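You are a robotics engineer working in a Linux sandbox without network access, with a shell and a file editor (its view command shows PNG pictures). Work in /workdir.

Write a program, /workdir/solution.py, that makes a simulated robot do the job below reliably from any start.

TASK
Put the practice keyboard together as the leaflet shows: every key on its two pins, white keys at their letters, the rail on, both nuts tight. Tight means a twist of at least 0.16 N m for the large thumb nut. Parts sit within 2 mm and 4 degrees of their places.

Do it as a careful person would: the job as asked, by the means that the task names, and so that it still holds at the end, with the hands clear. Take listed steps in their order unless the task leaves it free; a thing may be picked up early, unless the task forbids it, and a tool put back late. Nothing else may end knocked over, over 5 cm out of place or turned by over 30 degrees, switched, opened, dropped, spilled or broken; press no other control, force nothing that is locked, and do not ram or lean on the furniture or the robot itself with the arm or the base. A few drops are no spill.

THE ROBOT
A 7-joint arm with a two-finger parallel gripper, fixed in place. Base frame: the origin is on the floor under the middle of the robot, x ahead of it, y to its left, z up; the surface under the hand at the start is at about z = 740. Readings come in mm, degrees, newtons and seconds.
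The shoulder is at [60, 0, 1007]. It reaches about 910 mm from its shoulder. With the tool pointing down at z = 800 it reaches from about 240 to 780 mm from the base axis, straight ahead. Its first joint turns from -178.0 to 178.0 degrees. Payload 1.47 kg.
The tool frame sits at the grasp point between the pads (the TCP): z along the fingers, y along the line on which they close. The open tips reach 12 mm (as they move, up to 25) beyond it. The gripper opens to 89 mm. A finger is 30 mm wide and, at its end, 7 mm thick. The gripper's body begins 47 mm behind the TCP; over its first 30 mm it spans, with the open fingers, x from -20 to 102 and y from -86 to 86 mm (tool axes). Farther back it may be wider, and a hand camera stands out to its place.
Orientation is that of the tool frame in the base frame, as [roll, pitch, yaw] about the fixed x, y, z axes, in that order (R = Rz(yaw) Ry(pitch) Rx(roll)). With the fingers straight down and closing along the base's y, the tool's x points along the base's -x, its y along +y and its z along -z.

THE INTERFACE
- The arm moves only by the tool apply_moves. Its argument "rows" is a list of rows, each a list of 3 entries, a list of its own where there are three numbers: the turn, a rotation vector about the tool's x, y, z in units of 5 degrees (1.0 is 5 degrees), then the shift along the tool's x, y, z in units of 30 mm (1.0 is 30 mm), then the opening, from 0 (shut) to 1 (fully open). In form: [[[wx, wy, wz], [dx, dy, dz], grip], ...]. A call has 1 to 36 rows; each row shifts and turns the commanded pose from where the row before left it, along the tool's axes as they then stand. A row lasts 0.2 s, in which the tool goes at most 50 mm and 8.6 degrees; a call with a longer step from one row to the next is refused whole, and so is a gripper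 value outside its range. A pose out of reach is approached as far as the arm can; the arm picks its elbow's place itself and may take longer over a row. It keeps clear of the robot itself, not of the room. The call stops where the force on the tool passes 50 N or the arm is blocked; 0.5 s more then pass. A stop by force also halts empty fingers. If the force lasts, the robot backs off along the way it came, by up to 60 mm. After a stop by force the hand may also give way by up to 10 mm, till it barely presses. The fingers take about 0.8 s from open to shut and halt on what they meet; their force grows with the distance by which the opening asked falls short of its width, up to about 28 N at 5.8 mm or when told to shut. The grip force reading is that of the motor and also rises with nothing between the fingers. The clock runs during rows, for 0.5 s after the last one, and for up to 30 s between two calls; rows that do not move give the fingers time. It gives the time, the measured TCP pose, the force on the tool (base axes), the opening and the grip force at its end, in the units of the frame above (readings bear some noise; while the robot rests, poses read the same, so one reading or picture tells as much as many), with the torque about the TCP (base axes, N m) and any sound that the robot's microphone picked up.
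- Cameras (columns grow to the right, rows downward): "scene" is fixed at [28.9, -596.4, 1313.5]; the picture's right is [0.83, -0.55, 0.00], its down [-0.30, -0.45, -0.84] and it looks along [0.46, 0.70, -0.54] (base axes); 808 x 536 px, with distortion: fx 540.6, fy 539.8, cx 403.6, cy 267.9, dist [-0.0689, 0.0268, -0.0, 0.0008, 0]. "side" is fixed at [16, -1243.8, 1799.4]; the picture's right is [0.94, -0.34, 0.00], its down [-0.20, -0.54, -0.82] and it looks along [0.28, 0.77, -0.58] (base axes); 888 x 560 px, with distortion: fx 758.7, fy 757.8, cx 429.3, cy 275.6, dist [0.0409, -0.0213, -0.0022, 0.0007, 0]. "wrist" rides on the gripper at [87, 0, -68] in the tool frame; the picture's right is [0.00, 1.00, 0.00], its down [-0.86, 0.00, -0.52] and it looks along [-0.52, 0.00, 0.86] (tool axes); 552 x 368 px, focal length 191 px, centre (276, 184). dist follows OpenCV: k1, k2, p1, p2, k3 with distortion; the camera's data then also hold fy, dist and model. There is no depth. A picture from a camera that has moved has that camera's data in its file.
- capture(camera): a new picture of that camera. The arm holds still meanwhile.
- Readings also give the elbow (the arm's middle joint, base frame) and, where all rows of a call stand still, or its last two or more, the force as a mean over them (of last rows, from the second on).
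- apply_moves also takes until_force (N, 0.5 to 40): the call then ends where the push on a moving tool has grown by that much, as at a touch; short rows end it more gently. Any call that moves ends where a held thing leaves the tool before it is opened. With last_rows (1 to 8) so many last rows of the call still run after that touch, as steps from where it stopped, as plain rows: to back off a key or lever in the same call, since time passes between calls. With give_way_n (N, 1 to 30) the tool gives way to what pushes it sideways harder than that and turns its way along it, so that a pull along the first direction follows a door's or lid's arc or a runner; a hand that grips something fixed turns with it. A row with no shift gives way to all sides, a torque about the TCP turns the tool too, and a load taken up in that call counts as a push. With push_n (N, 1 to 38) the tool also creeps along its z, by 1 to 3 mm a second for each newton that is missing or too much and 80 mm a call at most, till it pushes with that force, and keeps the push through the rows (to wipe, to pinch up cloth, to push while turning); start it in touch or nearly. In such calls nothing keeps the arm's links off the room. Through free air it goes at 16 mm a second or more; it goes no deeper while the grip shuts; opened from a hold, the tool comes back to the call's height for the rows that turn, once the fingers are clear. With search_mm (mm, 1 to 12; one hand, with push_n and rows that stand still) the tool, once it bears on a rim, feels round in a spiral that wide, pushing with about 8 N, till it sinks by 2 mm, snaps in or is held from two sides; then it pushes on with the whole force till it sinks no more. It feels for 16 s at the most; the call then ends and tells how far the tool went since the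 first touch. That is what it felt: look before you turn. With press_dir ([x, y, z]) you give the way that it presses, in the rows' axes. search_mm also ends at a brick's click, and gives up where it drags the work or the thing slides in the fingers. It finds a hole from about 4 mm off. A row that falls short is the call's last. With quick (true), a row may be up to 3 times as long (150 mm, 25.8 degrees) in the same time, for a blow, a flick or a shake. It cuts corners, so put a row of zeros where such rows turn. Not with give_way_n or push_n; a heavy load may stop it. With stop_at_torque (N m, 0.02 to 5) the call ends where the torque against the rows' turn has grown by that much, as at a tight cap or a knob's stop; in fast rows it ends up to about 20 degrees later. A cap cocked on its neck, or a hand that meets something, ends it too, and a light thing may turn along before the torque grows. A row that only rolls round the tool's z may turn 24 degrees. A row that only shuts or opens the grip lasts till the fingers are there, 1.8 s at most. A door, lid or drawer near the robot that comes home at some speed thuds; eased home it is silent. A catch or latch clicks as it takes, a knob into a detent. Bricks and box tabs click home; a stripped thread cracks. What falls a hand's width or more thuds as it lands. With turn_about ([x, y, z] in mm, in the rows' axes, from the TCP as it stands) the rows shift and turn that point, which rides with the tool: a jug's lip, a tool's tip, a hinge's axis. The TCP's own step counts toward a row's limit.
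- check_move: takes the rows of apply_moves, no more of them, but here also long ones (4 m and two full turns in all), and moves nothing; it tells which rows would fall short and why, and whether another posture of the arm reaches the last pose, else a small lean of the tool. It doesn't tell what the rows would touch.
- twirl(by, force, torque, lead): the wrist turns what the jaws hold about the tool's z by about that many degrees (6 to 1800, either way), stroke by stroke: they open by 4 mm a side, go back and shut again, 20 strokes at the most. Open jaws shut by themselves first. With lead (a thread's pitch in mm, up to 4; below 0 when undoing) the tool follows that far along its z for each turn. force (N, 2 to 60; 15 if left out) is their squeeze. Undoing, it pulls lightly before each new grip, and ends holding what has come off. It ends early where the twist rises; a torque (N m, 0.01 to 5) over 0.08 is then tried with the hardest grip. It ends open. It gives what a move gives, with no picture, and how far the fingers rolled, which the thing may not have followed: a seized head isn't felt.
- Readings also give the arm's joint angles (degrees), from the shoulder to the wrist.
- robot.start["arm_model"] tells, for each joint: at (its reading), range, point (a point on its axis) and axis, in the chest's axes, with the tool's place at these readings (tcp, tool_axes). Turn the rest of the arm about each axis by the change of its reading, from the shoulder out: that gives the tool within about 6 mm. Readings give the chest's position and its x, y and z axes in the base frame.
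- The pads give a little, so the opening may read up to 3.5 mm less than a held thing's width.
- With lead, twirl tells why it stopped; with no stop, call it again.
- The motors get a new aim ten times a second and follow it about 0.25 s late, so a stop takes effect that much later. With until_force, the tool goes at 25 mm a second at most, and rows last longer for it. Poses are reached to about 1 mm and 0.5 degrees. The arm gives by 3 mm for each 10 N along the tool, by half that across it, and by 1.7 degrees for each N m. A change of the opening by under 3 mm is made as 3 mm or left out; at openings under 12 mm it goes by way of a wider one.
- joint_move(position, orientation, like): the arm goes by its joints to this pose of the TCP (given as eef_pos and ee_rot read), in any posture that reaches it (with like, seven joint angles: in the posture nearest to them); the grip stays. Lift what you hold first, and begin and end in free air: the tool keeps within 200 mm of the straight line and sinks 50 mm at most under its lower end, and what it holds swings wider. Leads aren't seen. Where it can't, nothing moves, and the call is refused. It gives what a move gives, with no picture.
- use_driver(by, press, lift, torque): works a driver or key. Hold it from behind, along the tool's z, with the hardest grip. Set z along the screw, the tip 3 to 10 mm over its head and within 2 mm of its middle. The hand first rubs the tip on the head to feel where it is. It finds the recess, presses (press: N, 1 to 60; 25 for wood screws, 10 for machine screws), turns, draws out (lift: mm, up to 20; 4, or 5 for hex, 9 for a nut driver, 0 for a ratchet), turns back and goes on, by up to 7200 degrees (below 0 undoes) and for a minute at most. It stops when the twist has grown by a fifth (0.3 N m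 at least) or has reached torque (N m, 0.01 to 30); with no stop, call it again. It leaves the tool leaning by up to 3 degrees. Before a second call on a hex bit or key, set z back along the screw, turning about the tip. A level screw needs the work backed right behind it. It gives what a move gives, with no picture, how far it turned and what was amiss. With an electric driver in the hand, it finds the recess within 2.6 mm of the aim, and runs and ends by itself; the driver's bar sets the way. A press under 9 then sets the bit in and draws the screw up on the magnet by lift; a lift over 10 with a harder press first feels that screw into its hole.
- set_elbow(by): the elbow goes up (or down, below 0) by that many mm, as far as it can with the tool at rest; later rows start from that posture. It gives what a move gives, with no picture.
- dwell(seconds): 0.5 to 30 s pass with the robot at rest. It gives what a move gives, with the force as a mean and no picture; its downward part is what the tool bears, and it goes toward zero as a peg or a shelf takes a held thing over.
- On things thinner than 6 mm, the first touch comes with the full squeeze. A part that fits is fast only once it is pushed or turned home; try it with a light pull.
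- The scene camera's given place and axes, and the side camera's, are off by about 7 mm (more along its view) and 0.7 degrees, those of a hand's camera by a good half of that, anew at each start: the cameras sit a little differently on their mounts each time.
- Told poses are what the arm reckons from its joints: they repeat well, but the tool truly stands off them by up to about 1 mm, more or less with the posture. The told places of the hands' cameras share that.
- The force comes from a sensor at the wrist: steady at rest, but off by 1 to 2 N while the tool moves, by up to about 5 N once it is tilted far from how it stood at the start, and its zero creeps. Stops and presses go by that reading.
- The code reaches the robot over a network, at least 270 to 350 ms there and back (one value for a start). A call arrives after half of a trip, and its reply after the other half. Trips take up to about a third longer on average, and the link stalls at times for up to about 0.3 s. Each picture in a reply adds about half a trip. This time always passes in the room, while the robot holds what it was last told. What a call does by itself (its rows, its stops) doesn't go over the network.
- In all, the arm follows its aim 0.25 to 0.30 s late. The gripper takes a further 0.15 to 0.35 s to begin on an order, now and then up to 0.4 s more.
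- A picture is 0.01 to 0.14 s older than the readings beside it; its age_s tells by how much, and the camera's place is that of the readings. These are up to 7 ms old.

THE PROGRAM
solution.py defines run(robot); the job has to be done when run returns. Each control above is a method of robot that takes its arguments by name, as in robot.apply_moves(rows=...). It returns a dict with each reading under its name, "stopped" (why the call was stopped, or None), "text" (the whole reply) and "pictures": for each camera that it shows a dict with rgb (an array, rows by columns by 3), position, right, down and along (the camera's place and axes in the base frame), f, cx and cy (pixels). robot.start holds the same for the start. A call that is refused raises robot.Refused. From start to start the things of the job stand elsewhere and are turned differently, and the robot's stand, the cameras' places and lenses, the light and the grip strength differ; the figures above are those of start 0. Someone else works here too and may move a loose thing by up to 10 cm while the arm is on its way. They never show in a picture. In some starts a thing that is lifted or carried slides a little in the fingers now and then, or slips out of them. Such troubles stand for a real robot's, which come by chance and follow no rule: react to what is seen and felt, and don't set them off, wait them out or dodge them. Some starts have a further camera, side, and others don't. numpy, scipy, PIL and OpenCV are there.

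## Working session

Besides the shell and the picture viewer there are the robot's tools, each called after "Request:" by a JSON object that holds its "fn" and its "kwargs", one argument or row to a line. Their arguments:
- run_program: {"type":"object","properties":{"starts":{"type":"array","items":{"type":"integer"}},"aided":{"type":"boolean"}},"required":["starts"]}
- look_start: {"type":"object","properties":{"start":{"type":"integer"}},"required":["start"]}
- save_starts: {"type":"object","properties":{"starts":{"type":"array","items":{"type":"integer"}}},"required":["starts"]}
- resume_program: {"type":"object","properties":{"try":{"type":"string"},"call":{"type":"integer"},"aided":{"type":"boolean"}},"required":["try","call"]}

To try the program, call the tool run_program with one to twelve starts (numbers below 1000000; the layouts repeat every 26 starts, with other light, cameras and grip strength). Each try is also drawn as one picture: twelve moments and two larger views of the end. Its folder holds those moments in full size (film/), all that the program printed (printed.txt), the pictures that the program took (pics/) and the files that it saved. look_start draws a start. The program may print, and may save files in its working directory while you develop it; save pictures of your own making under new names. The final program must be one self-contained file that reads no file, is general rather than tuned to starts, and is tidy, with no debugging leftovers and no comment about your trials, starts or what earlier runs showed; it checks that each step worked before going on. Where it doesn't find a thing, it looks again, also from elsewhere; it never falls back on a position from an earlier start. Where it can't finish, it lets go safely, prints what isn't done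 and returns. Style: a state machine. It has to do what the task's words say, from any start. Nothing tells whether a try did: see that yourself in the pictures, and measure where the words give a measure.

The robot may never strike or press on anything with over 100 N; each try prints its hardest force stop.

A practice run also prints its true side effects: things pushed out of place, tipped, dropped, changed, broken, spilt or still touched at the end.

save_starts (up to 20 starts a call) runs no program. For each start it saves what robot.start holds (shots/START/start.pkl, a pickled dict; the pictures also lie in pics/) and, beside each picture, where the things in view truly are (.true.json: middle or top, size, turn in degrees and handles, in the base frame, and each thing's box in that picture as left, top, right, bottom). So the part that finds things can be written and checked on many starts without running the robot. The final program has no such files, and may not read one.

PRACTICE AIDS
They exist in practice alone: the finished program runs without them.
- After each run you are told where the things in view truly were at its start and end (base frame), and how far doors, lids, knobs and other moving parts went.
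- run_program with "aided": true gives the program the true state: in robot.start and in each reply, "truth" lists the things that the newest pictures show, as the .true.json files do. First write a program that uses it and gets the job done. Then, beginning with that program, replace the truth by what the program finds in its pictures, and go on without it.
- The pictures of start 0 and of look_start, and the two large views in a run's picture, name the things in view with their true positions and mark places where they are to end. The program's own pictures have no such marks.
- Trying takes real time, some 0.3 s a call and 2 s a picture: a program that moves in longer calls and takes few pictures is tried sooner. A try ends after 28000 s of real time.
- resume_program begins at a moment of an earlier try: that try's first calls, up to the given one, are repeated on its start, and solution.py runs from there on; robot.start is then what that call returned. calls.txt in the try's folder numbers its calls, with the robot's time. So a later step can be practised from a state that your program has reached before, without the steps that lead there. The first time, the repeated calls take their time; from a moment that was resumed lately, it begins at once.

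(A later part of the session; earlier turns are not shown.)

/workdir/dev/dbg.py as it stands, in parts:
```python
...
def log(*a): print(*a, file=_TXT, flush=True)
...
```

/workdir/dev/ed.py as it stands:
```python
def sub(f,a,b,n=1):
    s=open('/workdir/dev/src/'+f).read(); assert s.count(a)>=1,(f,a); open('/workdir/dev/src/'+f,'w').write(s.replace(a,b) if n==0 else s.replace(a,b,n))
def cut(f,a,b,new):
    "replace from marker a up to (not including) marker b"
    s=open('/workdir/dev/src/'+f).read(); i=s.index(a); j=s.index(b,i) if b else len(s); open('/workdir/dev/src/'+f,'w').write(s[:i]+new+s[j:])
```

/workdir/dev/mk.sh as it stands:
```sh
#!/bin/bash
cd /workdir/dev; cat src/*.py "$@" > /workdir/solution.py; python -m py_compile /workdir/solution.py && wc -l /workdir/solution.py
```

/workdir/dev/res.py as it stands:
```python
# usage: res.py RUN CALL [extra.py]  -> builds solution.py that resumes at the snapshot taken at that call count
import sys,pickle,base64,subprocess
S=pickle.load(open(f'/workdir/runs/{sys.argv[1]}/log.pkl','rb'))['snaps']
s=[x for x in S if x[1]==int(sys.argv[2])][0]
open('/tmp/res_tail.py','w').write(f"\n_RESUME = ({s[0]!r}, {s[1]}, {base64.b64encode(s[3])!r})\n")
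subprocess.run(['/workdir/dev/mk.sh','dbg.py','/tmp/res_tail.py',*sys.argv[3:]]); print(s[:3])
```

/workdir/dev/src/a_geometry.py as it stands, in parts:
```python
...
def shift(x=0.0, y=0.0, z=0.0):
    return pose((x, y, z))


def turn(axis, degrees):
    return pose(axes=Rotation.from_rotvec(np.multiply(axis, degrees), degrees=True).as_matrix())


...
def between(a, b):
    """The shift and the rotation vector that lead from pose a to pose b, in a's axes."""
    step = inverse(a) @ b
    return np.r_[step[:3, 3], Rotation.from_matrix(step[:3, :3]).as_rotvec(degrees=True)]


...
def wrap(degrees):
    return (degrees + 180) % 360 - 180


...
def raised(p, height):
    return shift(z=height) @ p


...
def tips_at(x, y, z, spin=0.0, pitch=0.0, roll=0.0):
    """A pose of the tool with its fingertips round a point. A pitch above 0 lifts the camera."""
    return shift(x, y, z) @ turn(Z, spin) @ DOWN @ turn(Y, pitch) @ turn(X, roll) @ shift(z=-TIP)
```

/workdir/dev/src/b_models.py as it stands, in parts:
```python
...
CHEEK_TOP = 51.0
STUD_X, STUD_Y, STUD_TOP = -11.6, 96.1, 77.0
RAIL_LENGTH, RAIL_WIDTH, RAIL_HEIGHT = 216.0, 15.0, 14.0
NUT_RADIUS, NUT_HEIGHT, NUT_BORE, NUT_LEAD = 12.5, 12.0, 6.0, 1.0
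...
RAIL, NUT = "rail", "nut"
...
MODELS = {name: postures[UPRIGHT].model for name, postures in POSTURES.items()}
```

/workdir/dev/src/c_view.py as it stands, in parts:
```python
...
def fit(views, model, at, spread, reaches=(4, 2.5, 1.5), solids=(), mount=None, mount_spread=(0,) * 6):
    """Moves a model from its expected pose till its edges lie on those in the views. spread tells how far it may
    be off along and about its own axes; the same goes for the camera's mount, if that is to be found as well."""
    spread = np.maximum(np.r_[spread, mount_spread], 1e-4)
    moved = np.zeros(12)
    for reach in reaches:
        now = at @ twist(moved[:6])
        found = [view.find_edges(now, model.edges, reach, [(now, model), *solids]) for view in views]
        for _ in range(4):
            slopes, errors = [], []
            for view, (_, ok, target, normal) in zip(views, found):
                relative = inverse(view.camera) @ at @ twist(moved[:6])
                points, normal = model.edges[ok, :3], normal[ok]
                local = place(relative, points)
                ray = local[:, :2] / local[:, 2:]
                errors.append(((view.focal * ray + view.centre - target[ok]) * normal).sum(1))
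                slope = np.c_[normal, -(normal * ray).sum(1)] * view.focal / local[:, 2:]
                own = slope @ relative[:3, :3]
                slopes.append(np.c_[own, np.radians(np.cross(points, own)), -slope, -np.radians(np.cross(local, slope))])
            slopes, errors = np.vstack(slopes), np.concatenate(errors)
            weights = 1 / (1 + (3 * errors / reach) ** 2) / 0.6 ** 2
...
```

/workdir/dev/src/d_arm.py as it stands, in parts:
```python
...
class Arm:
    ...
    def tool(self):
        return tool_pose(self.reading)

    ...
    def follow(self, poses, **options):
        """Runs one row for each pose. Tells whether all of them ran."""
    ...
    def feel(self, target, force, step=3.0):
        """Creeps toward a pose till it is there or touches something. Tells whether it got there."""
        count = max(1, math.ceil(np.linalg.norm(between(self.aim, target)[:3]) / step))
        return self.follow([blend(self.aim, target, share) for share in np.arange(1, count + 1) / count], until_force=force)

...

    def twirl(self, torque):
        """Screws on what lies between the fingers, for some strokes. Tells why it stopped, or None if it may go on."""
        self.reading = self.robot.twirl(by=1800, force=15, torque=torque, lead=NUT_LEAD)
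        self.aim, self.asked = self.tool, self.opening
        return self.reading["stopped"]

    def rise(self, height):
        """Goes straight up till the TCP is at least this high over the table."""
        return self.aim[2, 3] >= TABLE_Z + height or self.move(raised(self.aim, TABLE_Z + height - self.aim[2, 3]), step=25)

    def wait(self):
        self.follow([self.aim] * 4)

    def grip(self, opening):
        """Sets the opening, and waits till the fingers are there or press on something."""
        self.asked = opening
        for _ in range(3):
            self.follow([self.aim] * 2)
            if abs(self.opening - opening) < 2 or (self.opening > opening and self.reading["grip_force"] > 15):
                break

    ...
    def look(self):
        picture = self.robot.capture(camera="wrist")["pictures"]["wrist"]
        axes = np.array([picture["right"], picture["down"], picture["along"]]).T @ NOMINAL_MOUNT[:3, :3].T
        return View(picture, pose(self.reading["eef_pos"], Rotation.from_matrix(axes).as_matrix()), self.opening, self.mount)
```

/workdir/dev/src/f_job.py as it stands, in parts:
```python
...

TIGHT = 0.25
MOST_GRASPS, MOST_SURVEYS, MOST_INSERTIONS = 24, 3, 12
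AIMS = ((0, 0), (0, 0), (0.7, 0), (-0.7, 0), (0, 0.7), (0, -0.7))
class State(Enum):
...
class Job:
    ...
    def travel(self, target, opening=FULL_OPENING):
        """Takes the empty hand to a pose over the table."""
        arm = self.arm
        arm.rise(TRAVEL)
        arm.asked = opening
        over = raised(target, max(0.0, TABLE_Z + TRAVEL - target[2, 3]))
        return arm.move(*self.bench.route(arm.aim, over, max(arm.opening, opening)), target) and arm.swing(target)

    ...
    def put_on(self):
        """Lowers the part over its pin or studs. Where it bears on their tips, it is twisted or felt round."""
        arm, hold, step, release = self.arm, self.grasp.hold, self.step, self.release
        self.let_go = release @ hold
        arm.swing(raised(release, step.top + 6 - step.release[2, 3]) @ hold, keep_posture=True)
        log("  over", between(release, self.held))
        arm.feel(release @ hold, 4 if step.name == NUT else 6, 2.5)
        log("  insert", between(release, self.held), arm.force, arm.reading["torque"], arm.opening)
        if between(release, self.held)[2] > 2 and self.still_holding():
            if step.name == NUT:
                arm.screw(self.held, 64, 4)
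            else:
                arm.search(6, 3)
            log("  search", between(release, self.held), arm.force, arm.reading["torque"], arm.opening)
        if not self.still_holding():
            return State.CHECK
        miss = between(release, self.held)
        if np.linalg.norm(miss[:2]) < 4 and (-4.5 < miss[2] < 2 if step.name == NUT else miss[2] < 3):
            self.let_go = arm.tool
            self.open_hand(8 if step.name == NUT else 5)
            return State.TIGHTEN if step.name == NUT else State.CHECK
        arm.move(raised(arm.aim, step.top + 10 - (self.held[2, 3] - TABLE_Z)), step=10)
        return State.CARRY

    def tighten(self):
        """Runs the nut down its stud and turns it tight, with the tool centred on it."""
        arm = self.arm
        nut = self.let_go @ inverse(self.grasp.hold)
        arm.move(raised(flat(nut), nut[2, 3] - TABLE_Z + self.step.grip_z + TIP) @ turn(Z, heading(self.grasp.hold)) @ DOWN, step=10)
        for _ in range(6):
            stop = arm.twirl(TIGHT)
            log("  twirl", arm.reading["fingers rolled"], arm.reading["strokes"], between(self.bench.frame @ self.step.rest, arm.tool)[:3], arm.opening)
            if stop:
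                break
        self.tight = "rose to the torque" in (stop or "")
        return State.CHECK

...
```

```bash
cd /workdir/dev; ls ../runs | tail -1; cat > x4.py <<'E'


def experiment(job):
    arm, bench = job.arm, job.bench
    def yaw(at):
        arm.look()
        nuts = [t for t in job.robot.truth if 'nut' in t['name']]
        t = min(nuts, key=lambda t: np.linalg.norm(np.array(t['centre'][:2]) - at[:2, 3]))
        return t['yaw']
    for y in (-STUD_Y, STUD_Y):
        at = bench.frame @ tips_at(STUD_X, y, CHEEK_TOP + RAIL_HEIGHT + 3)
        job.travel(raised(at, 45), 36)
        nut = fit([arm.look()], MODELS[NUT], bench.frame @ shift(STUD_X, y, CHEEK_TOP + RAIL_HEIGHT), (2, 2, 0, 0, 0, 0), solids=[]).at
        at = nut @ tips_at(0, 0, 3)
        arm.feel(at, 6, 5); arm.wait(); t0 = arm.reading['torque'][2]; y0 = yaw(at)
        arm.grip(0); arm.wait(); out = []
        for k in range(22):
            arm.follow([arm.aim @ turn(Z, 1.5)] * 4)
            t = arm.reading['torque'][2] - t0
            out.append(f"{between(at, arm.tool)[5]:.0f}:{t:.2f}:{wrap(y0 - yaw(at)):.0f}")
            if abs(t) > 0.4: break
        print('hand:torque:nut', y, *out)
        arm.grip(36); arm.rise(150)
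E
python res.py 027_start5 360 x4.py
```

```text
029_start5
1594 /workdir/solution.py
('CHOOSE', 360, 987.2)
```

Request:
{"fn": "resume_program", "kwargs": {
  "try": "027_start5",
  "call": 360,
  "aided": true
}}

```text
start 5: the program ran to its end; ended at 1114 s after 108 calls; force stops 0; side effects: none; picture: runs/030_start5/film.png
truly, at the start (base frame, mm): key frame middle [452.0, 343.0, 779.0], turned -40.0 degrees; white c key middle [601.0, 103.0, 753.0], turned -42.0 degrees; black key middle [272.0, 455.0, 755.0], turned -44.0 degrees; white d key middle [86.0, 624.0, 753.0], turned -62.0 degrees; black key middle [807.0, 49.0, 755.0], turned 112.0 degrees; white e key middle [215.0, 551.0, 753.0], turned -46.0 degrees; white f key middle [674.0, 41.0, 753.0], turned -47.0 degrees; black key middle [604.0, 250.0, 755.0], turned -48.0 degrees; white g key middle [317.0, 449.0, 753.0], turned -45.0 degrees; black key middle [679.0, 122.0, 755.0], turned -43.0 degrees; white a key middle [590.0, 165.0, 753.0], turned -43.0 degrees; black key middle [134.0, 544.0, 755.0], turned -48.0 degrees; white b key middle [221.0, 497.0, 753.0], turned -46.0 degrees; key stop rail middle [367.0, 632.0, 747.0], turned -47.0 degrees; large thumb nut middle [740.0, 335.0, 746.0], turned -38.0 degrees; large thumb nut middle [767.0, 370.0, 746.0], turned 125.0 degrees
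truly, at the end (base frame, mm): key frame middle [452.0, 343.0, 779.0], turned -40.0 degrees; white c key middle [400.0, 390.0, 781.0], turned -40.0 degrees; black key middle [446.0, 385.0, 783.0], turned -40.0 degrees; white d key middle [418.0, 375.0, 781.0], turned -40.0 degrees; black key middle [518.0, 324.0, 783.0], turned -40.0 degrees; white e key middle [436.0, 360.0, 781.0], turned -40.0 degrees; white f key middle [454.0, 345.0, 781.0], turned -40.0 degrees; black key middle [424.0, 404.0, 783.0], turned -40.0 degrees; white g key middle [472.0, 330.0, 781.0], turned -40.0 degrees; black key middle [477.0, 359.0, 783.0], turned -40.0 degrees; white a key middle [490.0, 314.0, 781.0], turned -40.0 degrees; black key middle [498.0, 341.0, 783.0], turned -40.0 degrees; white b key middle [508.0, 299.0, 781.0], turned -40.0 degrees; key stop rail middle [445.0, 334.0, 798.0], turned -40.0 degrees; large thumb nut middle [372.0, 396.0, 811.0], turned -3.0 degrees; large thumb nut middle [519.0, 272.0, 811.0], turned 134.0 degrees
hand:torque:nut -96.1 1:0.01:1 3:0.00:1 5:0.08:1 6:-0.02:1 7:0.00:1 9:-0.05:1 11:0.03:1 12:-0.01:0 14:-0.10:0 15:-0.07:0 16:-0.10:0 18:-0.15:0 20:-0.23:0 21:-0.04:-1 22:-0.01:-1 24:0.14:0 25:0.17:0 27:0.20:1 28:0.35:2 29:0.26:4 31:0.25:4 33:0.20:5
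hand:torque:nut 96.1 1:0.15:0 3:0.19:1 4:0.05:1 6:0.05:1 7:-0.03:1 9:0.13:1 10:0.06:1 12:-0.06:1 13:-0.03:1 15:0.05:1 17:-0.07:1 18:-0.11:1 19:-0.04:1 21:-0.02:1 22:-0.02:1 24:-0.07:0 26:-0.19:0 27:-0.15:0 28:-0.13:0 30:0.07:0 31:0.13:0 32:0.19:0
```

```bash
cd /workdir/dev; for r in 016_start13 016_start16 017_start6 017_start7 017_start8 017_start9 017_start14; do echo $r $(grep "  grip" ../runs/$r/log.txt | tail -1 | cut -c1-20) $(grep "^#" ../runs/$r/log.txt | tail -1) $(grep "  twirl" ../runs/$r/log.txt | awk '{print $2"/"$3}'); done; cat > x4.py <<'E'


def experiment(job):
    arm, bench = job.arm, job.bench
    def yaw(at):
        arm.look()
        nuts = [t for t in job.robot.truth if 'nut' in t['name']]
        t = min(nuts, key=lambda t: np.linalg.norm(np.array(t['centre'][:2]) - at[:2, 3]))
        return t['yaw']
    for y in (-STUD_Y, STUD_Y):
        at = bench.frame @ tips_at(STUD_X, y, CHEEK_TOP + RAIL_HEIGHT + 3)
        job.travel(raised(at, 45), 36)
        nut = fit([arm.look()], MODELS[NUT], bench.frame @ shift(STUD_X, y, CHEEK_TOP + RAIL_HEIGHT), (2, 2, 0, 0, 0, 0), solids=[]).at
        at = nut @ tips_at(0, 0, 3)
        arm.feel(at, 6, 5); y0 = yaw(at); out = []
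        for t in (0.12, 0.16, 0.2, 0.25, 0.25, 0.3):
            r = arm.reading = job.robot.twirl(by=200, force=15, torque=t, lead=1.0); arm.aim, arm.asked = arm.tool, arm.opening
            out.append(f"{t}:{r['fingers rolled']:.0f}/{r['strokes']}{'R' if 'rose to' in (r['stopped'] or '') else '?'} nut {wrap(y0 - yaw(at)):.0f};")
        print(y, *out)
        arm.grip(36); arm.rise(150)
E
```

```text
016_start13 grip 24.8 28.1 [0. #304 873s RETREAT 1020.0/7 900.0/6 272.0/4 990.0/7 900.0/6 237.0/4
016_start16 grip 23.2 23.0 [-0 #317 930s RETREAT 980.0/6 900.0/6 244.0/4 1010.0/7 900.0/6 205.0/4
017_start6 grip 23.2 27.8 [ 0 #316 905s RETREAT 1040.0/7 900.0/6 219.0/4 1000.0/7 900.0/6 271.0/4
017_start7 grip 24.4 23.9 [0. #313 902s RETREAT 970.0/6 890.0/6 273.0/4 1050.0/7 900.0/6 221.0/4
017_start8 grip 23.1 22.7 [-0 #303 883s RETREAT 970.0/6 900.0/6 273.0/4 1000.0/7 900.0/6 246.0/5
017_start9 grip 23.1 25.7 [ 0 #381 1097s RETREAT 980.0/6 900.0/6 236.0/4 1070.0/7 890.0/6 204.0/4
017_start14 grip 24.7 27.9 [ 0 #303 909s RETREAT 1060.0/7 900.0/6 212.0/4 1080.0/7 900.0/6 222.0/4
```

```bash
cd /workdir/dev; python res.py 017_start8 303 x4.py
```

```text
1591 /workdir/solution.py
('CHOOSE', 303, 883.3)
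```

Request:
{"fn": "resume_program", "kwargs": {
  "try": "017_start8",
  "call": 303,
  "aided": true
}}

```text
start 8: the program ran to its end; ended at 1070 s after 38 calls; force stops 0; side effects: none; picture: runs/031_start8/film.png
truly, at the start (base frame, mm): key frame middle [386.0, 336.0, 779.0], turned -50.0 degrees; white c key middle [530.0, 132.0, 753.0], turned -48.0 degrees; black key middle [197.0, 427.0, 755.0], turned -46.0 degrees; white d key middle [30.0, 710.0, 753.0], turned -65.0 degrees; black key middle [671.0, 1.0, 755.0], turned -27.0 degrees; white e key middle [122.0, 542.0, 753.0], turned -46.0 degrees; white f key middle [610.0, 59.0, 753.0], turned -50.0 degrees; black key middle [466.0, 199.0, 755.0], turned -43.0 degrees; white g key middle [258.0, 427.0, 753.0], turned -43.0 degrees; black key middle [561.0, 99.0, 755.0], turned -43.0 degrees; white a key middle [502.0, 169.0, 753.0], turned -45.0 degrees; black key middle [37.0, 556.0, 755.0], turned -56.0 degrees; white b key middle [172.0, 501.0, 753.0], turned -37.0 degrees; key stop rail middle [334.0, 631.0, 747.0], turned -38.0 degrees; large thumb nut middle [709.0, 222.0, 746.0], turned 91.0 degrees; large thumb nut middle [696.0, 274.0, 746.0], turned -136.0 degrees
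truly, at the end (base frame, mm): key frame middle [386.0, 336.0, 779.0], turned -50.0 degrees; white c key middle [342.0, 392.0, 781.0], turned -50.0 degrees; black key middle [386.0, 379.0, 783.0], turned -50.0 degrees; white d key middle [358.0, 374.0, 781.0], turned -50.0 degrees; black key middle [447.0, 307.0, 783.0], turned -50.0 degrees; white e key middle [372.0, 356.0, 781.0], turned -50.0 degrees; white f key middle [388.0, 338.0, 781.0], turned -50.0 degrees; black key middle [368.0, 401.0, 783.0], turned -50.0 degrees; white g key middle [403.0, 320.0, 781.0], turned -50.0 degrees; black key middle [413.0, 348.0, 783.0], turned -50.0 degrees; white a key middle [418.0, 302.0, 781.0], turned -50.0 degrees; black key middle [430.0, 327.0, 783.0], turned -50.0 degrees; white b key middle [433.0, 284.0, 781.0], turned -50.0 degrees; key stop rail middle [377.0, 330.0, 798.0], turned -50.0 degrees; large thumb nut middle [439.0, 256.0, 811.0], turned 47.0 degrees; large thumb nut middle [316.0, 403.0, 811.0], turned -163.0 degrees
-96.1 0.12:15/2R nut -1; 0.16:1/2R nut -1; 0.2:1/2R nut 0; 0.25:1/2R nut 0; 0.25:1/2R nut 0; 0.3:200/3? nut 0;
96.1 0.12:0/2R nut 0; 0.16:0/2R nut 0; 0.2:1/2R nut 1; 0.25:1/2R nut 1; 0.25:1/2R nut 1; 0.3:200/3? nut 2;
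```

```bash
cd /workdir/dev; python - <<'E'
from ed import *
cut('d_arm.py','    def twirl(self','    def rise(','''    def twirl(self, degrees, torque):
        """Screws on what lies between the fingers, for some strokes. Tells whether the twist rose to this torque."""
        self.reading = self.robot.twirl(by=degrees, force=15, torque=torque, lead=NUT_LEAD)
        self.aim, self.asked = self.tool, self.opening
        log("  twirl", self.reading["fingers rolled"], self.reading["strokes"], self.tool[2, 3], self.opening)
        return "rose to the torque" in (self.reading["stopped"] or "")

''')
cut('f_job.py','        for _ in range(6):\n            stop = arm.twirl','        return State.CHECK\n\n    def check','''        for _ in range(4):
            if arm.twirl(1800, TIGHTENING_TORQUE) or arm.reading["stopped"]:
                break
        self.tight = arm.twirl(90, PROOF_TORQUE) and arm.reading["fingers rolled"] < 45
''')
sub('f_job.py','TIGHT = 0.25\n','TIGHTENING_TORQUE, PROOF_TORQUE = 0.25, 0.2\n')
sub('f_job.py','"""Runs the nut down its stud and turns it tight, with the tool centred on it."""','"""Runs the nut down its stud with the tool centred on it, turns it tight, and tries whether it stays put."""')
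E
./mk.sh dbg.py; cat summ.py
```

```text
1568 /workdir/solution.py
import sys,re,glob,collections
for d in sorted(glob.glob(f'/workdir/runs/{sys.argv[1]}*'),key=lambda s:int(s.split('start')[-1])):
    t=open(d+'/log.txt').read(); st=re.findall(r'^#(\d+) (\d+)s (\w+) ?(\w*)',t,re.M); c=collections.Counter(s[2] for s in st)
    ex={k:v-b for k,b in dict(SURVEY=1,LOOK_AROUND=0,SET_DOWN=0,PUT_ON=15,CHECK=15,RETAKE=0,FOLLOW_FRAME=0,TIGHTEN=2,CALIBRATE=1).items() if (v:=c[k])!=b}
    hand=[np for np in ([float(x) for x in m.split()] for m in re.findall(r'hand \[([^\]]*)\]',t)) if max(abs(np[0]),abs(np[2]),abs(np[4]))>2]
    stops=collections.Counter(re.sub(r'stopped in row \d+: ','',m)[:42] for m in re.findall(r'<\w+: ([^>]*)>',t) if not re.search('as much as was asked|it sank and|rose to the torque',m))
    print(d.split('/')[-1],st[-1][1]+'s','FAIL@'+st[-1][3] if st[-1][3] else 'ok',ex,'search',t.count('  search'),'rest',t.count('  rest'),'slid',[[h[0],h[2],h[4]] for h in hand],dict(stops),set(re.findall(r'<sound> (.*)',t)) or '')
```

Request:
{"fn": "run_program", "kwargs": {
  "starts": [0,10,15,17,18,19,20,21,22,23,24,25],
  "aided": true
}}

```text
start 0: the program ran to its end; ended at 938 s after 323 calls; force stops 0; side effects: none; picture: runs/032_start0/film.png
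truly, at the start (base frame, mm): key frame middle [527.0, 119.0, 779.0], turned -98.0 degrees; white c key middle [479.0, -132.0, 753.0], turned -88.0 degrees; black key middle [521.0, 317.0, 755.0], turned -88.0 degrees; white d key middle [452.0, 573.0, 753.0], turned -72.0 degrees; black key middle [461.0, -299.0, 755.0], turned -94.0 degrees; white e key middle [475.0, 436.0, 753.0], turned -90.0 degrees; white f key middle [556.0, -238.0, 753.0], turned -86.0 degrees; black key middle [468.0, -36.0, 755.0], turned -89.0 degrees; white g key middle [495.0, 277.0, 753.0], turned -89.0 degrees; black key middle [494.0, -183.0, 755.0], turned -89.0 degrees; white a key middle [451.0, -77.0, 753.0], turned -92.0 degrees; black key middle [485.0, 472.0, 755.0], turned -92.0 degrees; white b key middle [460.0, 369.0, 753.0], turned -89.0 degrees; key stop rail middle [706.0, 456.0, 747.0], turned -130.0 degrees; large thumb nut middle [632.0, -45.0, 746.0], turned 37.0 degrees; large thumb nut middle [662.0, -171.0, 746.0], turned -28.0 degrees
truly, at the end (base frame, mm): key frame middle [524.0, 120.0, 779.0], turned -98.0 degrees; white c key middle [536.0, 189.0, 781.0], turned -98.0 degrees; black key middle [557.0, 148.0, 783.0], turned -98.0 degrees; white d key middle [533.0, 166.0, 781.0], turned -98.0 degrees; black key middle [544.0, 55.0, 783.0], turned -98.0 degrees; white e key middle [530.0, 143.0, 781.0], turned -98.0 degrees; white f key middle [527.0, 119.0, 781.0], turned -98.0 degrees; black key middle [561.0, 177.0, 783.0], turned -98.0 degrees; white g key middle [523.0, 96.0, 781.0], turned -98.0 degrees; black key middle [551.0, 108.0, 783.0], turned -98.0 degrees; white a key middle [520.0, 73.0, 781.0], turned -98.0 degrees; black key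 middle [547.0, 81.0, 783.0], turned -98.0 degrees; white b key middle [517.0, 50.0, 781.0], turned -98.0 degrees; key stop rail middle [513.0, 121.0, 798.0], turned -98.0 degrees; large thumb nut middle [527.0, 216.0, 811.0], turned -21.0 degrees; large thumb nut middle [500.0, 26.0, 811.0], turned -46.0 degrees

start 10: the program ran to its end; ended at 978 s after 346 calls; force stops 0; side effects: none; picture: runs/032_start10/film.png
truly, at the start (base frame, mm): key frame middle [504.0, 110.0, 779.0], turned -90.0 degrees; white c key middle [491.0, -129.0, 753.0], turned -90.0 degrees; black key middle [501.0, 315.0, 755.0], turned -90.0 degrees; white d key middle [479.0, 541.0, 753.0], turned -92.0 degrees; black key middle [431.0, -330.0, 755.0], turned -85.0 degrees; white e key middle [477.0, 433.0, 753.0], turned -92.0 degrees; white f key middle [465.0, -258.0, 753.0], turned -92.0 degrees; black key middle [478.0, -30.0, 755.0], turned -88.0 degrees; white g key middle [467.0, 272.0, 753.0], turned -86.0 degrees; black key middle [439.0, -190.0, 755.0], turned -76.0 degrees; white a key middle [476.0, -79.0, 753.0], turned -88.0 degrees; black key middle [447.0, 486.0, 755.0], turned -91.0 degrees; white b key middle [476.0, 364.0, 753.0], turned -92.0 degrees; key stop rail middle [678.0, 386.0, 747.0], turned -92.0 degrees; large thumb nut middle [698.0, 0.0, 746.0], turned -121.0 degrees; large thumb nut middle [802.0, -38.0, 746.0], turned -95.0 degrees
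truly, at the end (base frame, mm): key frame middle [504.0, 110.0, 779.0], turned -90.0 degrees; white c key middle [506.0, 181.0, 781.0], turned -90.0 degrees; black key middle [532.0, 143.0, 783.0], turned -90.0 degrees; white d key middle [506.0, 157.0, 781.0], turned -90.0 degrees; black key middle [532.0, 48.0, 783.0], turned -90.0 degrees; white e key middle [506.0, 134.0, 781.0], turned -90.0 degrees; white f key middle [506.0, 110.0, 781.0], turned -90.0 degrees; black key middle [532.0, 171.0, 783.0], turned -90.0 degrees; white g key middle [506.0, 87.0, 781.0], turned -90.0 degrees; black key middle [532.0, 102.0, 783.0], turned -90.0 degrees; white a key middle [506.0, 63.0, 781.0], turned -90.0 degrees; black key middle [532.0, 75.0, 783.0], turned -90.0 degrees; white b key middle [506.0, 40.0, 781.0], turned -90.0 degrees; key stop rail middle [492.0, 110.0, 798.0], turned -90.0 degrees; large thumb nut middle [493.0, 206.0, 811.0], turned -126.0 degrees; large thumb nut middle [493.0, 14.0, 811.0], turned -93.0 degrees

start 15: the program ran to its end; ended at 1045 s after 378 calls; force stops 0; side effects: none; picture: runs/032_start15/film.png
truly, at the start (base frame, mm): key frame middle [406.0, 304.0, 779.0], turned -45.0 degrees; white c key middle [574.0, 106.0, 753.0], turned -43.0 degrees; black key middle [267.0, 462.0, 755.0], turned -42.0 degrees; white d key middle [131.0, 690.0, 753.0], turned -58.0 degrees; black key middle [832.0, 111.0, 755.0], turned -41.0 degrees; white e key middle [171.0, 514.0, 753.0], turned -48.0 degrees; white f key middle [652.0, 21.0, 753.0], turned -44.0 degrees; black key middle [541.0, 221.0, 755.0], turned -45.0 degrees; white g key middle [276.0, 408.0, 753.0], turned -45.0 degrees; black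 key middle [661.0, 101.0, 755.0], turned -47.0 degrees; white a key middle [515.0, 129.0, 753.0], turned -47.0 degrees; black key middle [125.0, 536.0, 755.0], turned -46.0 degrees; white b key middle [194.0, 459.0, 753.0], turned -42.0 degrees; key stop rail middle [344.0, 607.0, 747.0], turned -45.0 degrees; large thumb nut middle [659.0, 329.0, 746.0], turned -126.0 degrees; large thumb nut middle [722.0, 275.0, 746.0], turned 47.0 degrees
truly, at the end (base frame, mm): key frame middle [406.0, 304.0, 779.0], turned -45.0 degrees; white c key middle [358.0, 356.0, 781.0], turned -45.0 degrees; black key middle [403.0, 347.0, 783.0], turned -45.0 degrees; white d key middle [375.0, 339.0, 781.0], turned -45.0 degrees; black key middle [470.0, 280.0, 783.0], turned -45.0 degrees; white e key middle [392.0, 323.0, 781.0], turned -45.0 degrees; white f key middle [408.0, 306.0, 781.0], turned -45.0 degrees; black key middle [383.0, 367.0, 783.0], turned -45.0 degrees; white g key middle [425.0, 289.0, 781.0], turned -45.0 degrees; black key middle [432.0, 318.0, 783.0], turned -45.0 degrees; white a key middle [442.0, 273.0, 781.0], turned -45.0 degrees; black key middle [451.0, 299.0, 783.0], turned -45.0 degrees; white b key middle [458.0, 256.0, 781.0], turned -45.0 degrees; key stop rail middle [399.0, 296.0, 798.0], turned -45.0 degrees; large thumb nut middle [331.0, 364.0, 811.0], turned -146.0 degrees; large thumb nut middle [467.0, 229.0, 811.0], turned 85.0 degrees
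Not done: nut

start 17: the program ran to its end; ended at 389 s after 187 calls; force stops 0; side effects: none; picture: runs/032_start17/film.png
truly, at the start (base frame, mm): key frame middle [457.0, 76.0, 779.0], turned -87.0 degrees; white c key middle [430.0, -202.0, 753.0], turned -93.0 degrees; black key middle [450.0, 277.0, 755.0], turned -90.0 degrees; white d key middle [583.0, 573.0, 753.0], turned -107.0 degrees; black key middle [460.0, -349.0, 755.0], turned -100.0 degrees; white e key middle [412.0, 392.0, 753.0], turned -87.0 degrees; white f key middle [427.0, -290.0, 753.0], turned -93.0 degrees; black key middle [385.0, -99.0, 755.0], turned -82.0 degrees; white g key middle [437.0, 234.0, 753.0], turned -94.0 degrees; black key middle [450.0, -241.0, 755.0], turned -90.0 degrees; white a key middle [441.0, -150.0, 753.0], turned -91.0 degrees; black key middle [389.0, 465.0, 755.0], turned -77.0 degrees; white b key middle [427.0, 327.0, 753.0], turned -86.0 degrees; key stop rail middle [629.0, 398.0, 747.0], turned 103.0 degrees; large thumb nut middle [648.0, -18.0, 746.0], turned 115.0 degrees; large thumb nut middle [684.0, -163.0, 746.0], turned -79.0 degrees
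truly, at the end (base frame, mm): key frame middle [457.0, 76.0, 779.0], turned -87.0 degrees; white c key middle [456.0, 146.0, 781.0], turned -87.0 degrees; black key middle [483.0, 110.0, 783.0], turned -87.0 degrees; white d key middle [644.0, 651.0, 753.0], turned -106.0 degrees; black key middle [489.0, 15.0, 783.0], turned -87.0 degrees; white e key middle [412.0, 392.0, 753.0], turned -87.0 degrees; white f key middle [427.0, -290.0, 753.0], turned -93.0 degrees; black key middle [482.0, 139.0, 783.0], turned -87.0 degrees; white g key middle [437.0, 234.0, 753.0], turned -94.0 degrees; black key middle [486.0, 69.0, 783.0], turned -87.0 degrees; white a key middle [441.0, -150.0, 753.0], turned -91.0 degrees; black key middle [487.0, 42.0, 783.0], turned -87.0 degrees; white b key middle [427.0, 327.0, 753.0], turned -86.0 degrees; key stop rail middle [629.0, 398.0, 747.0], turned 103.0 degrees; large thumb nut middle [648.0, -18.0, 746.0], turned 115.0 degrees; large thumb nut middle [684.0, -163.0, 746.0], turned -79.0 degrees
Not done: D key
Not done: E key
Not done: F key
Not done: G key
Not done: A key
Not done: B key
Not done: rail
Not done: nut
Not done: nut

start 18: the program ran to its end; ended at 928 s after 319 calls; force stops 0; side effects: none; picture: runs/032_start18/film.png
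truly, at the start (base frame, mm): key frame middle [417.0, -25.0, 779.0], turned -92.0 degrees; white c key middle [481.0, -293.0, 753.0], turned -89.0 degrees; black key middle [443.0, 166.0, 755.0], turned -91.0 degrees; white d key middle [438.0, 394.0, 753.0], turned -80.0 degrees; black key middle [550.0, -452.0, 755.0], turned -92.0 degrees; white e key middle [425.0, 292.0, 753.0], turned -88.0 degrees; white f key middle [411.0, -393.0, 753.0], turned -90.0 degrees; black key middle [524.0, -172.0, 755.0], turned -92.0 degrees; white g key middle [412.0, 124.0, 753.0], turned -93.0 degrees; black key middle [423.0, -334.0, 755.0], turned -88.0 degrees; white a key middle [403.0, -238.0, 753.0], turned -93.0 degrees; black key middle [450.0, 333.0, 755.0], turned -90.0 degrees; white b key middle [407.0, 217.0, 753.0], turned -88.0 degrees; key stop rail middle [662.0, 200.0, 747.0], turned -89.0 degrees; large thumb nut middle [624.0, -218.0, 746.0], turned 143.0 degrees; large thumb nut middle [653.0, -332.0, 746.0], turned 75.0 degrees
truly, at the end (base frame, mm): key frame middle [416.0, -25.0, 779.0], turned -91.0 degrees; white c key middle [421.0, 45.0, 781.0], turned -91.0 degrees; black key middle [445.0, 7.0, 783.0], turned -91.0 degrees; white d key middle [420.0, 22.0, 781.0], turned -91.0 degrees; black key middle [443.0, -88.0, 783.0], turned -91.0 degrees; white e key middle [420.0, -2.0, 781.0], turned -91.0 degrees; white f key middle [419.0, -25.0, 781.0], turned -92.0 degrees; black key middle [446.0, 35.0, 783.0], turned -92.0 degrees; white g key middle [418.0, -48.0, 781.0], turned -91.0 degrees; black key middle [444.0, -34.0, 783.0], turned -92.0 degrees; white a key middle [418.0, -72.0, 781.0], turned -92.0 degrees; black key middle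 [443.0, -61.0, 783.0], turned -91.0 degrees; white b key middle [417.0, -95.0, 781.0], turned -91.0 degrees; key stop rail middle [405.0, -24.0, 798.0], turned -91.0 degrees; large thumb nut middle [408.0, 71.0, 811.0], turned 110.0 degrees; large thumb nut middle [403.0, -121.0, 811.0], turned 90.0 degrees

start 19: the program ran to its end; ended at 925 s after 321 calls; force stops 0; side effects: none; picture: runs/032_start19/film.png
truly, at the start (base frame, mm): key frame middle [386.0, 321.0, 779.0], turned -45.0 degrees; white c key middle [541.0, 128.0, 753.0], turned -52.0 degrees; black key middle [229.0, 479.0, 755.0], turned -45.0 degrees; white d key middle [9.0, 655.0, 753.0], turned -27.0 degrees; black key middle [746.0, 52.0, 755.0], turned -46.0 degrees; white e key middle [118.0, 528.0, 753.0], turned -46.0 degrees; white f key middle [701.0, 123.0, 753.0], turned -47.0 degrees; black key middle [445.0, 192.0, 755.0], turned -43.0 degrees; white g key middle [243.0, 414.0, 753.0], turned -36.0 degrees; black key middle [565.0, 70.0, 755.0], turned -42.0 degrees; white a key middle [491.0, 176.0, 753.0], turned -46.0 degrees; black key middle [127.0, 633.0, 755.0], turned -38.0 degrees; white b key middle [164.0, 490.0, 753.0], turned -45.0 degrees; key stop rail middle [319.0, 598.0, 747.0], turned -40.0 degrees; large thumb nut middle [681.0, 234.0, 746.0], turned -107.0 degrees; large thumb nut middle [780.0, 327.0, 746.0], turned 62.0 degrees
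truly, at the end (base frame, mm): key frame middle [386.0, 321.0, 779.0], turned -45.0 degrees; white c key middle [338.0, 373.0, 781.0], turned -45.0 degrees; black key middle [383.0, 364.0, 783.0], turned -45.0 degrees; white d key middle [355.0, 356.0, 781.0], turned -45.0 degrees; black key middle [450.0, 297.0, 783.0], turned -45.0 degrees; white e key middle [371.0, 340.0, 781.0], turned -45.0 degrees; white f key middle [388.0, 323.0, 781.0], turned -45.0 degrees; black key middle [363.0, 384.0, 783.0], turned -45.0 degrees; white g key middle [404.0, 306.0, 781.0], turned -45.0 degrees; black key middle [412.0, 335.0, 783.0], turned -45.0 degrees; white a key middle [421.0, 290.0, 781.0], turned -45.0 degrees; black key middle [431.0, 316.0, 783.0], turned -45.0 degrees; white b key middle [437.0, 273.0, 781.0], turned -45.0 degrees; key stop rail middle [378.0, 313.0, 798.0], turned -45.0 degrees; large thumb nut middle [310.0, 382.0, 811.0], turned -80.0 degrees; large thumb nut middle [446.0, 245.0, 811.0], turned 48.0 degrees

start 20: the program ran to its end; ended at 1018 s after 405 calls; force stops 0; side effects: none; picture: runs/032_start20/film.png
truly, at the start (base frame, mm): key frame middle [442.0, 272.0, 779.0], turned -44.0 degrees; white c key middle [602.0, 44.0, 753.0], turned -50.0 degrees; black key middle [306.0, 416.0, 755.0], turned -46.0 degrees; white d key middle [130.0, 684.0, 753.0], turned 147.0 degrees; black key middle [734.0, -64.0, 755.0], turned -48.0 degrees; white e key middle [185.0, 512.0, 753.0], turned -49.0 degrees; white f key middle [693.0, -8.0, 753.0], turned -51.0 degrees; black key middle [556.0, 191.0, 755.0], turned -45.0 degrees; white g key middle [329.0, 377.0, 753.0], turned -47.0 degrees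; black key middle [666.0, 42.0, 755.0], turned -45.0 degrees; white a key middle [565.0, 88.0, 753.0], turned -42.0 degrees; black key middle [240.0, 675.0, 755.0], turned -34.0 degrees; white b key middle [242.0, 451.0, 753.0], turned -54.0 degrees; key stop rail middle [432.0, 658.0, 747.0], turned -160.0 degrees; large thumb nut middle [715.0, 186.0, 746.0], turned -157.0 degrees; large thumb nut middle [680.0, 259.0, 746.0], turned -114.0 degrees
truly, at the end (base frame, mm): key frame middle [442.0, 272.0, 779.0], turned -44.0 degrees; white c key middle [393.0, 323.0, 781.0], turned -44.0 degrees; black key middle [438.0, 315.0, 783.0], turned -44.0 degrees; white d key middle [411.0, 306.0, 781.0], turned -44.0 degrees; black key middle [507.0, 249.0, 783.0], turned -44.0 degrees; white e key middle [428.0, 290.0, 781.0], turned -44.0 degrees; white f key middle [444.0, 274.0, 781.0], turned -44.0 degrees; black key middle [418.0, 334.0, 783.0], turned -44.0 degrees; white g key middle [461.0, 257.0, 781.0], turned -44.0 degrees; black key middle [468.0, 286.0, 783.0], turned -44.0 degrees; white a key middle [478.0, 241.0, 781.0], turned -44.0 degrees; black key middle [487.0, 267.0, 783.0], turned -44.0 degrees; white b key middle [495.0, 224.0, 781.0], turned -44.0 degrees; key stop rail middle [435.0, 264.0, 798.0], turned -44.0 degrees; large thumb nut middle [586.0, 161.0, 746.0], turned -111.0 degrees; large thumb nut middle [366.0, 331.0, 811.0], turned -80.0 degrees
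Not done: nut
Not done: nut

start 21: the program ran to its end; ended at 892 s after 385 calls; force stops 0; side effects: none; picture: runs/032_start21/film.png
truly, at the start (base frame, mm): key frame middle [470.0, 128.0, 779.0], turned -93.0 degrees; white c key middle [475.0, -130.0, 753.0], turned -90.0 degrees; black key middle [411.0, 326.0, 755.0], turned -91.0 degrees; white d key middle [440.0, 550.0, 753.0], turned -103.0 degrees; black key middle [455.0, -338.0, 755.0], turned -72.0 degrees; white e key middle [399.0, 424.0, 753.0], turned -90.0 degrees; white f key middle [405.0, -235.0, 753.0], turned -94.0 degrees; black key middle [429.0, -24.0, 755.0], turned -90.0 degrees; white g key middle [427.0, 280.0, 753.0], turned -86.0 degrees; black key middle [515.0, -174.0, 755.0], turned -92.0 degrees; white a key middle [409.0, -90.0, 753.0], turned -91.0 degrees; black key middle [412.0, 464.0, 755.0], turned -88.0 degrees; white b key middle [419.0, 375.0, 753.0], turned -86.0 degrees; key stop rail middle [614.0, 433.0, 747.0], turned -93.0 degrees; large thumb nut middle [672.0, -81.0, 746.0], turned -116.0 degrees; large thumb nut middle [660.0, -142.0, 746.0], turned -169.0 degrees
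truly, at the end (base frame, mm): key frame middle [470.0, 128.0, 779.0], turned -93.0 degrees; white c key middle [476.0, 198.0, 781.0], turned -93.0 degrees; black key middle [500.0, 159.0, 783.0], turned -93.0 degrees; white d key middle [475.0, 175.0, 781.0], turned -93.0 degrees; black key middle [495.0, 65.0, 783.0], turned -92.0 degrees; white e key middle [474.0, 151.0, 781.0], turned -93.0 degrees; white f key middle [473.0, 127.0, 781.0], turned -93.0 degrees; black key middle [501.0, 187.0, 783.0], turned -93.0 degrees; white g key middle [472.0, 104.0, 781.0], turned -92.0 degrees; black key middle [498.0, 118.0, 783.0], turned -93.0 degrees; white a key middle [471.0, 81.0, 781.0], turned -93.0 degrees; black key middle [497.0, 91.0, 783.0], turned -92.0 degrees; white b key middle [470.0, 57.0, 781.0], turned -93.0 degrees; key stop rail middle [459.0, 128.0, 798.0], turned -93.0 degrees; large thumb nut middle [464.0, 224.0, 811.0], turned -138.0 degrees; large thumb nut middle [484.0, -54.0, 746.0], turned -160.0 degrees
Not done: nut

start 22: the program ran to its end; ended at 364 s after 169 calls; force stops 0; side effects: none; picture: runs/032_start22/film.png
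truly, at the start (base frame, mm): key frame middle [405.0, 344.0, 779.0], turned -45.0 degrees; white c key middle [540.0, 125.0, 753.0], turned -48.0 degrees; black key middle [243.0, 458.0, 755.0], turned -43.0 degrees; white d key middle [77.0, 683.0, 753.0], turned -61.0 degrees; black key middle [702.0, -18.0, 755.0], turned -14.0 degrees; white e key middle [132.0, 546.0, 753.0], turned -44.0 degrees; white f key middle [633.0, 80.0, 753.0], turned -47.0 degrees; black key middle [500.0, 250.0, 755.0], turned -43.0 degrees; white g key middle [245.0, 390.0, 753.0], turned -44.0 degrees; black key middle [598.0, 105.0, 755.0], turned -47.0 degrees; white a key middle [510.0, 194.0, 753.0], turned -45.0 degrees; black key middle [79.0, 557.0, 755.0], turned -48.0 degrees; white b key middle [195.0, 500.0, 753.0], turned -46.0 degrees; key stop rail middle [305.0, 646.0, 747.0], turned -49.0 degrees; large thumb nut middle [691.0, 337.0, 746.0], turned 4.0 degrees; large thumb nut middle [723.0, 293.0, 746.0], turned -69.0 degrees
truly, at the end (base frame, mm): key frame middle [405.0, 344.0, 779.0], turned -45.0 degrees; white c key middle [540.0, 125.0, 753.0], turned -48.0 degrees; black key middle [382.0, 407.0, 783.0], turned -45.0 degrees; white d key middle [77.0, 683.0, 753.0], turned -61.0 degrees; black key middle [450.0, 339.0, 783.0], turned -45.0 degrees; white e key middle [132.0, 546.0, 753.0], turned -44.0 degrees; white f key middle [633.0, 80.0, 753.0], turned -47.0 degrees; black key middle [500.0, 250.0, 755.0], turned -43.0 degrees; white g key middle [245.0, 390.0, 753.0], turned -44.0 degrees; black key middle [402.0, 387.0, 783.0], turned -45.0 degrees; white a key middle [510.0, 194.0, 753.0], turned -45.0 degrees; black key middle [431.0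, 358.0, 783.0], turned -45.0 degrees; white b key middle [195.0, 500.0, 753.0], turned -46.0 degrees; key stop rail middle [305.0, 646.0, 747.0], turned -49.0 degrees; large thumb nut middle [691.0, 337.0, 746.0], turned 4.0 degrees; large thumb nut middle [723.0, 293.0, 746.0], turned -69.0 degrees
Not done: black key
Not done: C key
Not done: D key
Not done: E key
Not done: F key
Not done: G key
Not done: A key
Not done: B key
Not done: rail
Not done: nut
Not done: nut

start 23: the program ran to its end; ended at 1077 s after 381 calls; force stops 0; side effects: none; picture: runs/032_start23/film.png
truly, at the start (base frame, mm): key frame middle [404.0, 339.0, 779.0], turned -46.0 degrees; white c key middle [572.0, 168.0, 753.0], turned -41.0 degrees; black key middle [232.0, 484.0, 755.0], turned -43.0 degrees; white d key middle [99.0, 727.0, 753.0], turned 107.0 degrees; black key middle [812.0, 144.0, 755.0], turned -43.0 degrees; white e key middle [179.0, 580.0, 753.0], turned -39.0 degrees; white f key middle [666.0, 115.0, 753.0], turned -45.0 degrees; black key middle [463.0, 195.0, 755.0], turned -43.0 degrees; white g key middle [272.0, 437.0, 753.0], turned -39.0 degrees; black key middle [621.0, 136.0, 755.0], turned -40.0 degrees; white a key middle [528.0, 200.0, 753.0], turned -46.0 degrees; black key middle [117.0, 606.0, 755.0], turned -44.0 degrees; white b key middle [194.0, 513.0, 753.0], turned -44.0 degrees; key stop rail middle [347.0, 688.0, 747.0], turned -33.0 degrees; large thumb nut middle [639.0, 331.0, 746.0], turned -74.0 degrees; large thumb nut middle [755.0, 272.0, 746.0], turned -79.0 degrees
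truly, at the end (base frame, mm): key frame middle [403.0, 339.0, 779.0], turned -46.0 degrees; white c key middle [356.0, 391.0, 781.0], turned -46.0 degrees; black key middle [401.0, 382.0, 783.0], turned -46.0 degrees; white d key middle [373.0, 375.0, 781.0], turned -46.0 degrees; black key middle [466.0, 313.0, 783.0], turned -46.0 degrees; white e key middle [389.0, 357.0, 781.0], turned -46.0 degrees; white f key middle [405.0, 341.0, 781.0], turned -46.0 degrees; black key middle [382.0, 402.0, 783.0], turned -46.0 degrees; white g key middle [422.0, 323.0, 781.0], turned -46.0 degrees; black key middle [430.0, 352.0, 783.0], turned -46.0 degrees; white a key middle [438.0, 306.0, 781.0], turned -46.0 degrees; black key middle [448.0, 333.0, 783.0], turned -46.0 degrees; white b key middle [454.0, 290.0, 781.0], turned -46.0 degrees; key stop rail middle [395.0, 331.0, 798.0], turned -46.0 degrees; large thumb nut middle [329.0, 400.0, 811.0], turned -81.0 degrees; large thumb nut middle [462.0, 262.0, 811.0], turned -124.0 degrees

start 24: the program ran to its end; ended at 944 s after 320 calls; force stops 0; side effects: none; picture: runs/032_start24/film.png
truly, at the start (base frame, mm): key frame middle [360.0, 387.0, 779.0], turned -53.0 degrees; white c key middle [514.0, 176.0, 753.0], turned -38.0 degrees; black key middle [193.0, 514.0, 755.0], turned -45.0 degrees; white d key middle [83.0, 755.0, 753.0], turned -33.0 degrees; black key middle [668.0, 35.0, 755.0], turned -52.0 degrees; white e key middle [102.0, 562.0, 753.0], turned -44.0 degrees; white f key middle [597.0, 110.0, 753.0], turned -45.0 degrees; black key middle [414.0, 221.0, 755.0], turned -44.0 degrees; white g key middle [197.0, 466.0, 753.0], turned -46.0 degrees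; black key middle [547.0, 135.0, 755.0], turned -44.0 degrees; white a key middle [476.0, 218.0, 753.0], turned -45.0 degrees; black key middle [65.0, 588.0, 755.0], turned -49.0 degrees; white b key middle [136.0, 508.0, 753.0], turned -46.0 degrees; key stop rail middle [277.0, 710.0, 747.0], turned -44.0 degrees; large thumb nut middle [569.0, 456.0, 746.0], turned -95.0 degrees; large thumb nut middle [650.0, 306.0, 746.0], turned -67.0 degrees
truly, at the end (base frame, mm): key frame middle [360.0, 387.0, 779.0], turned -53.0 degrees; white c key middle [320.0, 445.0, 781.0], turned -53.0 degrees; black key middle [363.0, 430.0, 783.0], turned -53.0 degrees; white d key middle [334.0, 426.0, 781.0], turned -53.0 degrees; black key middle [420.0, 354.0, 783.0], turned -53.0 degrees; white e key middle [348.0, 408.0, 781.0], turned -53.0 degrees; white f key middle [362.0, 389.0, 781.0], turned -53.0 degrees; black key middle [346.0, 453.0, 783.0], turned -53.0 degrees; white g key middle [376.0, 370.0, 781.0], turned -53.0 degrees; black key middle [388.0, 397.0, 783.0], turned -53.0 degrees; white a key middle [390.0, 351.0, 781.0], turned -53.0 degrees; black key middle [404.0, 376.0, 783.0], turned -53.0 degrees; white b key middle [404.0, 332.0, 781.0], turned -53.0 degrees; key stop rail middle [352.0, 381.0, 798.0], turned -53.0 degrees; large thumb nut middle [294.0, 458.0, 811.0], turned -126.0 degrees; large thumb nut middle [409.0, 304.0, 811.0], turned -76.0 degrees

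start 25: the program crashed; ended at 956 s after 317 calls; force stops 0; side effects: none; picture: runs/032_start25/film.png
truly, at the start (base frame, mm): key frame middle [425.0, 69.0, 779.0], turned -93.0 degrees; white c key middle [422.0, -195.0, 753.0], turned -87.0 degrees; black key middle [400.0, 289.0, 755.0], turned -90.0 degrees; white d key middle [469.0, 513.0, 753.0], turned -85.0 degrees; black key middle [431.0, -393.0, 755.0], turned -97.0 degrees; white e key middle [352.0, 386.0, 753.0], turned -95.0 degrees; white f key middle [468.0, -298.0, 753.0], turned -90.0 degrees; black key middle [460.0, -91.0, 755.0], turned -88.0 degrees; white g key middle [372.0, 230.0, 753.0], turned -86.0 degrees; black key middle [391.0, -251.0, 755.0], turned -88.0 degrees; white a key middle [385.0, -128.0, 753.0], turned -89.0 degrees; black key middle [411.0, 449.0, 755.0], turned -88.0 degrees; white b key middle [379.0, 333.0, 753.0], turned -91.0 degrees; key stop rail middle [590.0, 358.0, 747.0], turned -99.0 degrees; large thumb nut middle [611.0, -84.0, 746.0], turned -74.0 degrees; large thumb nut middle [661.0, -181.0, 746.0], turned -178.0 degrees
truly, at the end (base frame, mm): key frame middle [425.0, 69.0, 779.0], turned -93.0 degrees; white c key middle [431.0, 139.0, 781.0], turned -93.0 degrees; black key middle [454.0, 100.0, 783.0], turned -93.0 degrees; white d key middle [429.0, 116.0, 781.0], turned -93.0 degrees; black key middle [450.0, 6.0, 783.0], turned -93.0 degrees; white e key middle [429.0, 92.0, 781.0], turned -93.0 degrees; white f key middle [428.0, 69.0, 781.0], turned -93.0 degrees; black key middle [456.0, 129.0, 783.0], turned -93.0 degrees; white g key middle [426.0, 45.0, 781.0], turned -93.0 degrees; black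 key middle [452.0, 59.0, 783.0], turned -93.0 degrees; white a key middle [425.0, 22.0, 781.0], turned -93.0 degrees; black key middle [451.0, 33.0, 783.0], turned -93.0 degrees; white b key middle [424.0, -1.0, 781.0], turned -93.0 degrees; key stop rail middle [413.0, 69.0, 798.0], turned -93.0 degrees; large thumb nut middle [418.0, 166.0, 811.0], turned -85.0 degrees; large thumb nut middle [409.0, -26.0, 811.0], turned -172.0 degrees
Traceback (most recent call last):
  File "solution.py", line 1566, in run
    job.run()
    ~~~~~~~^^
  File "solution.py", line 1208, in run
    state = getattr(self, state.name.lower())()
  File "solution.py", line 1549, in g
    return f(self)
  File "solution.py", line 1488, in retreat
    self.set_down()
    ~~~~~~~~~~~~~^^
  File "solution.py", line 1549, in g
    return f(self)
  File "solution.py", line 1365, in set_down
    spot = bench.free_spot(grasp, self.step) if attempt < 2 else None
                                  ^^^^^^^^^
  File "solution.py", line 1215, in step
    return self.todo[0]
           ~~~~~~~~~^^^
IndexError: list index out of range
```

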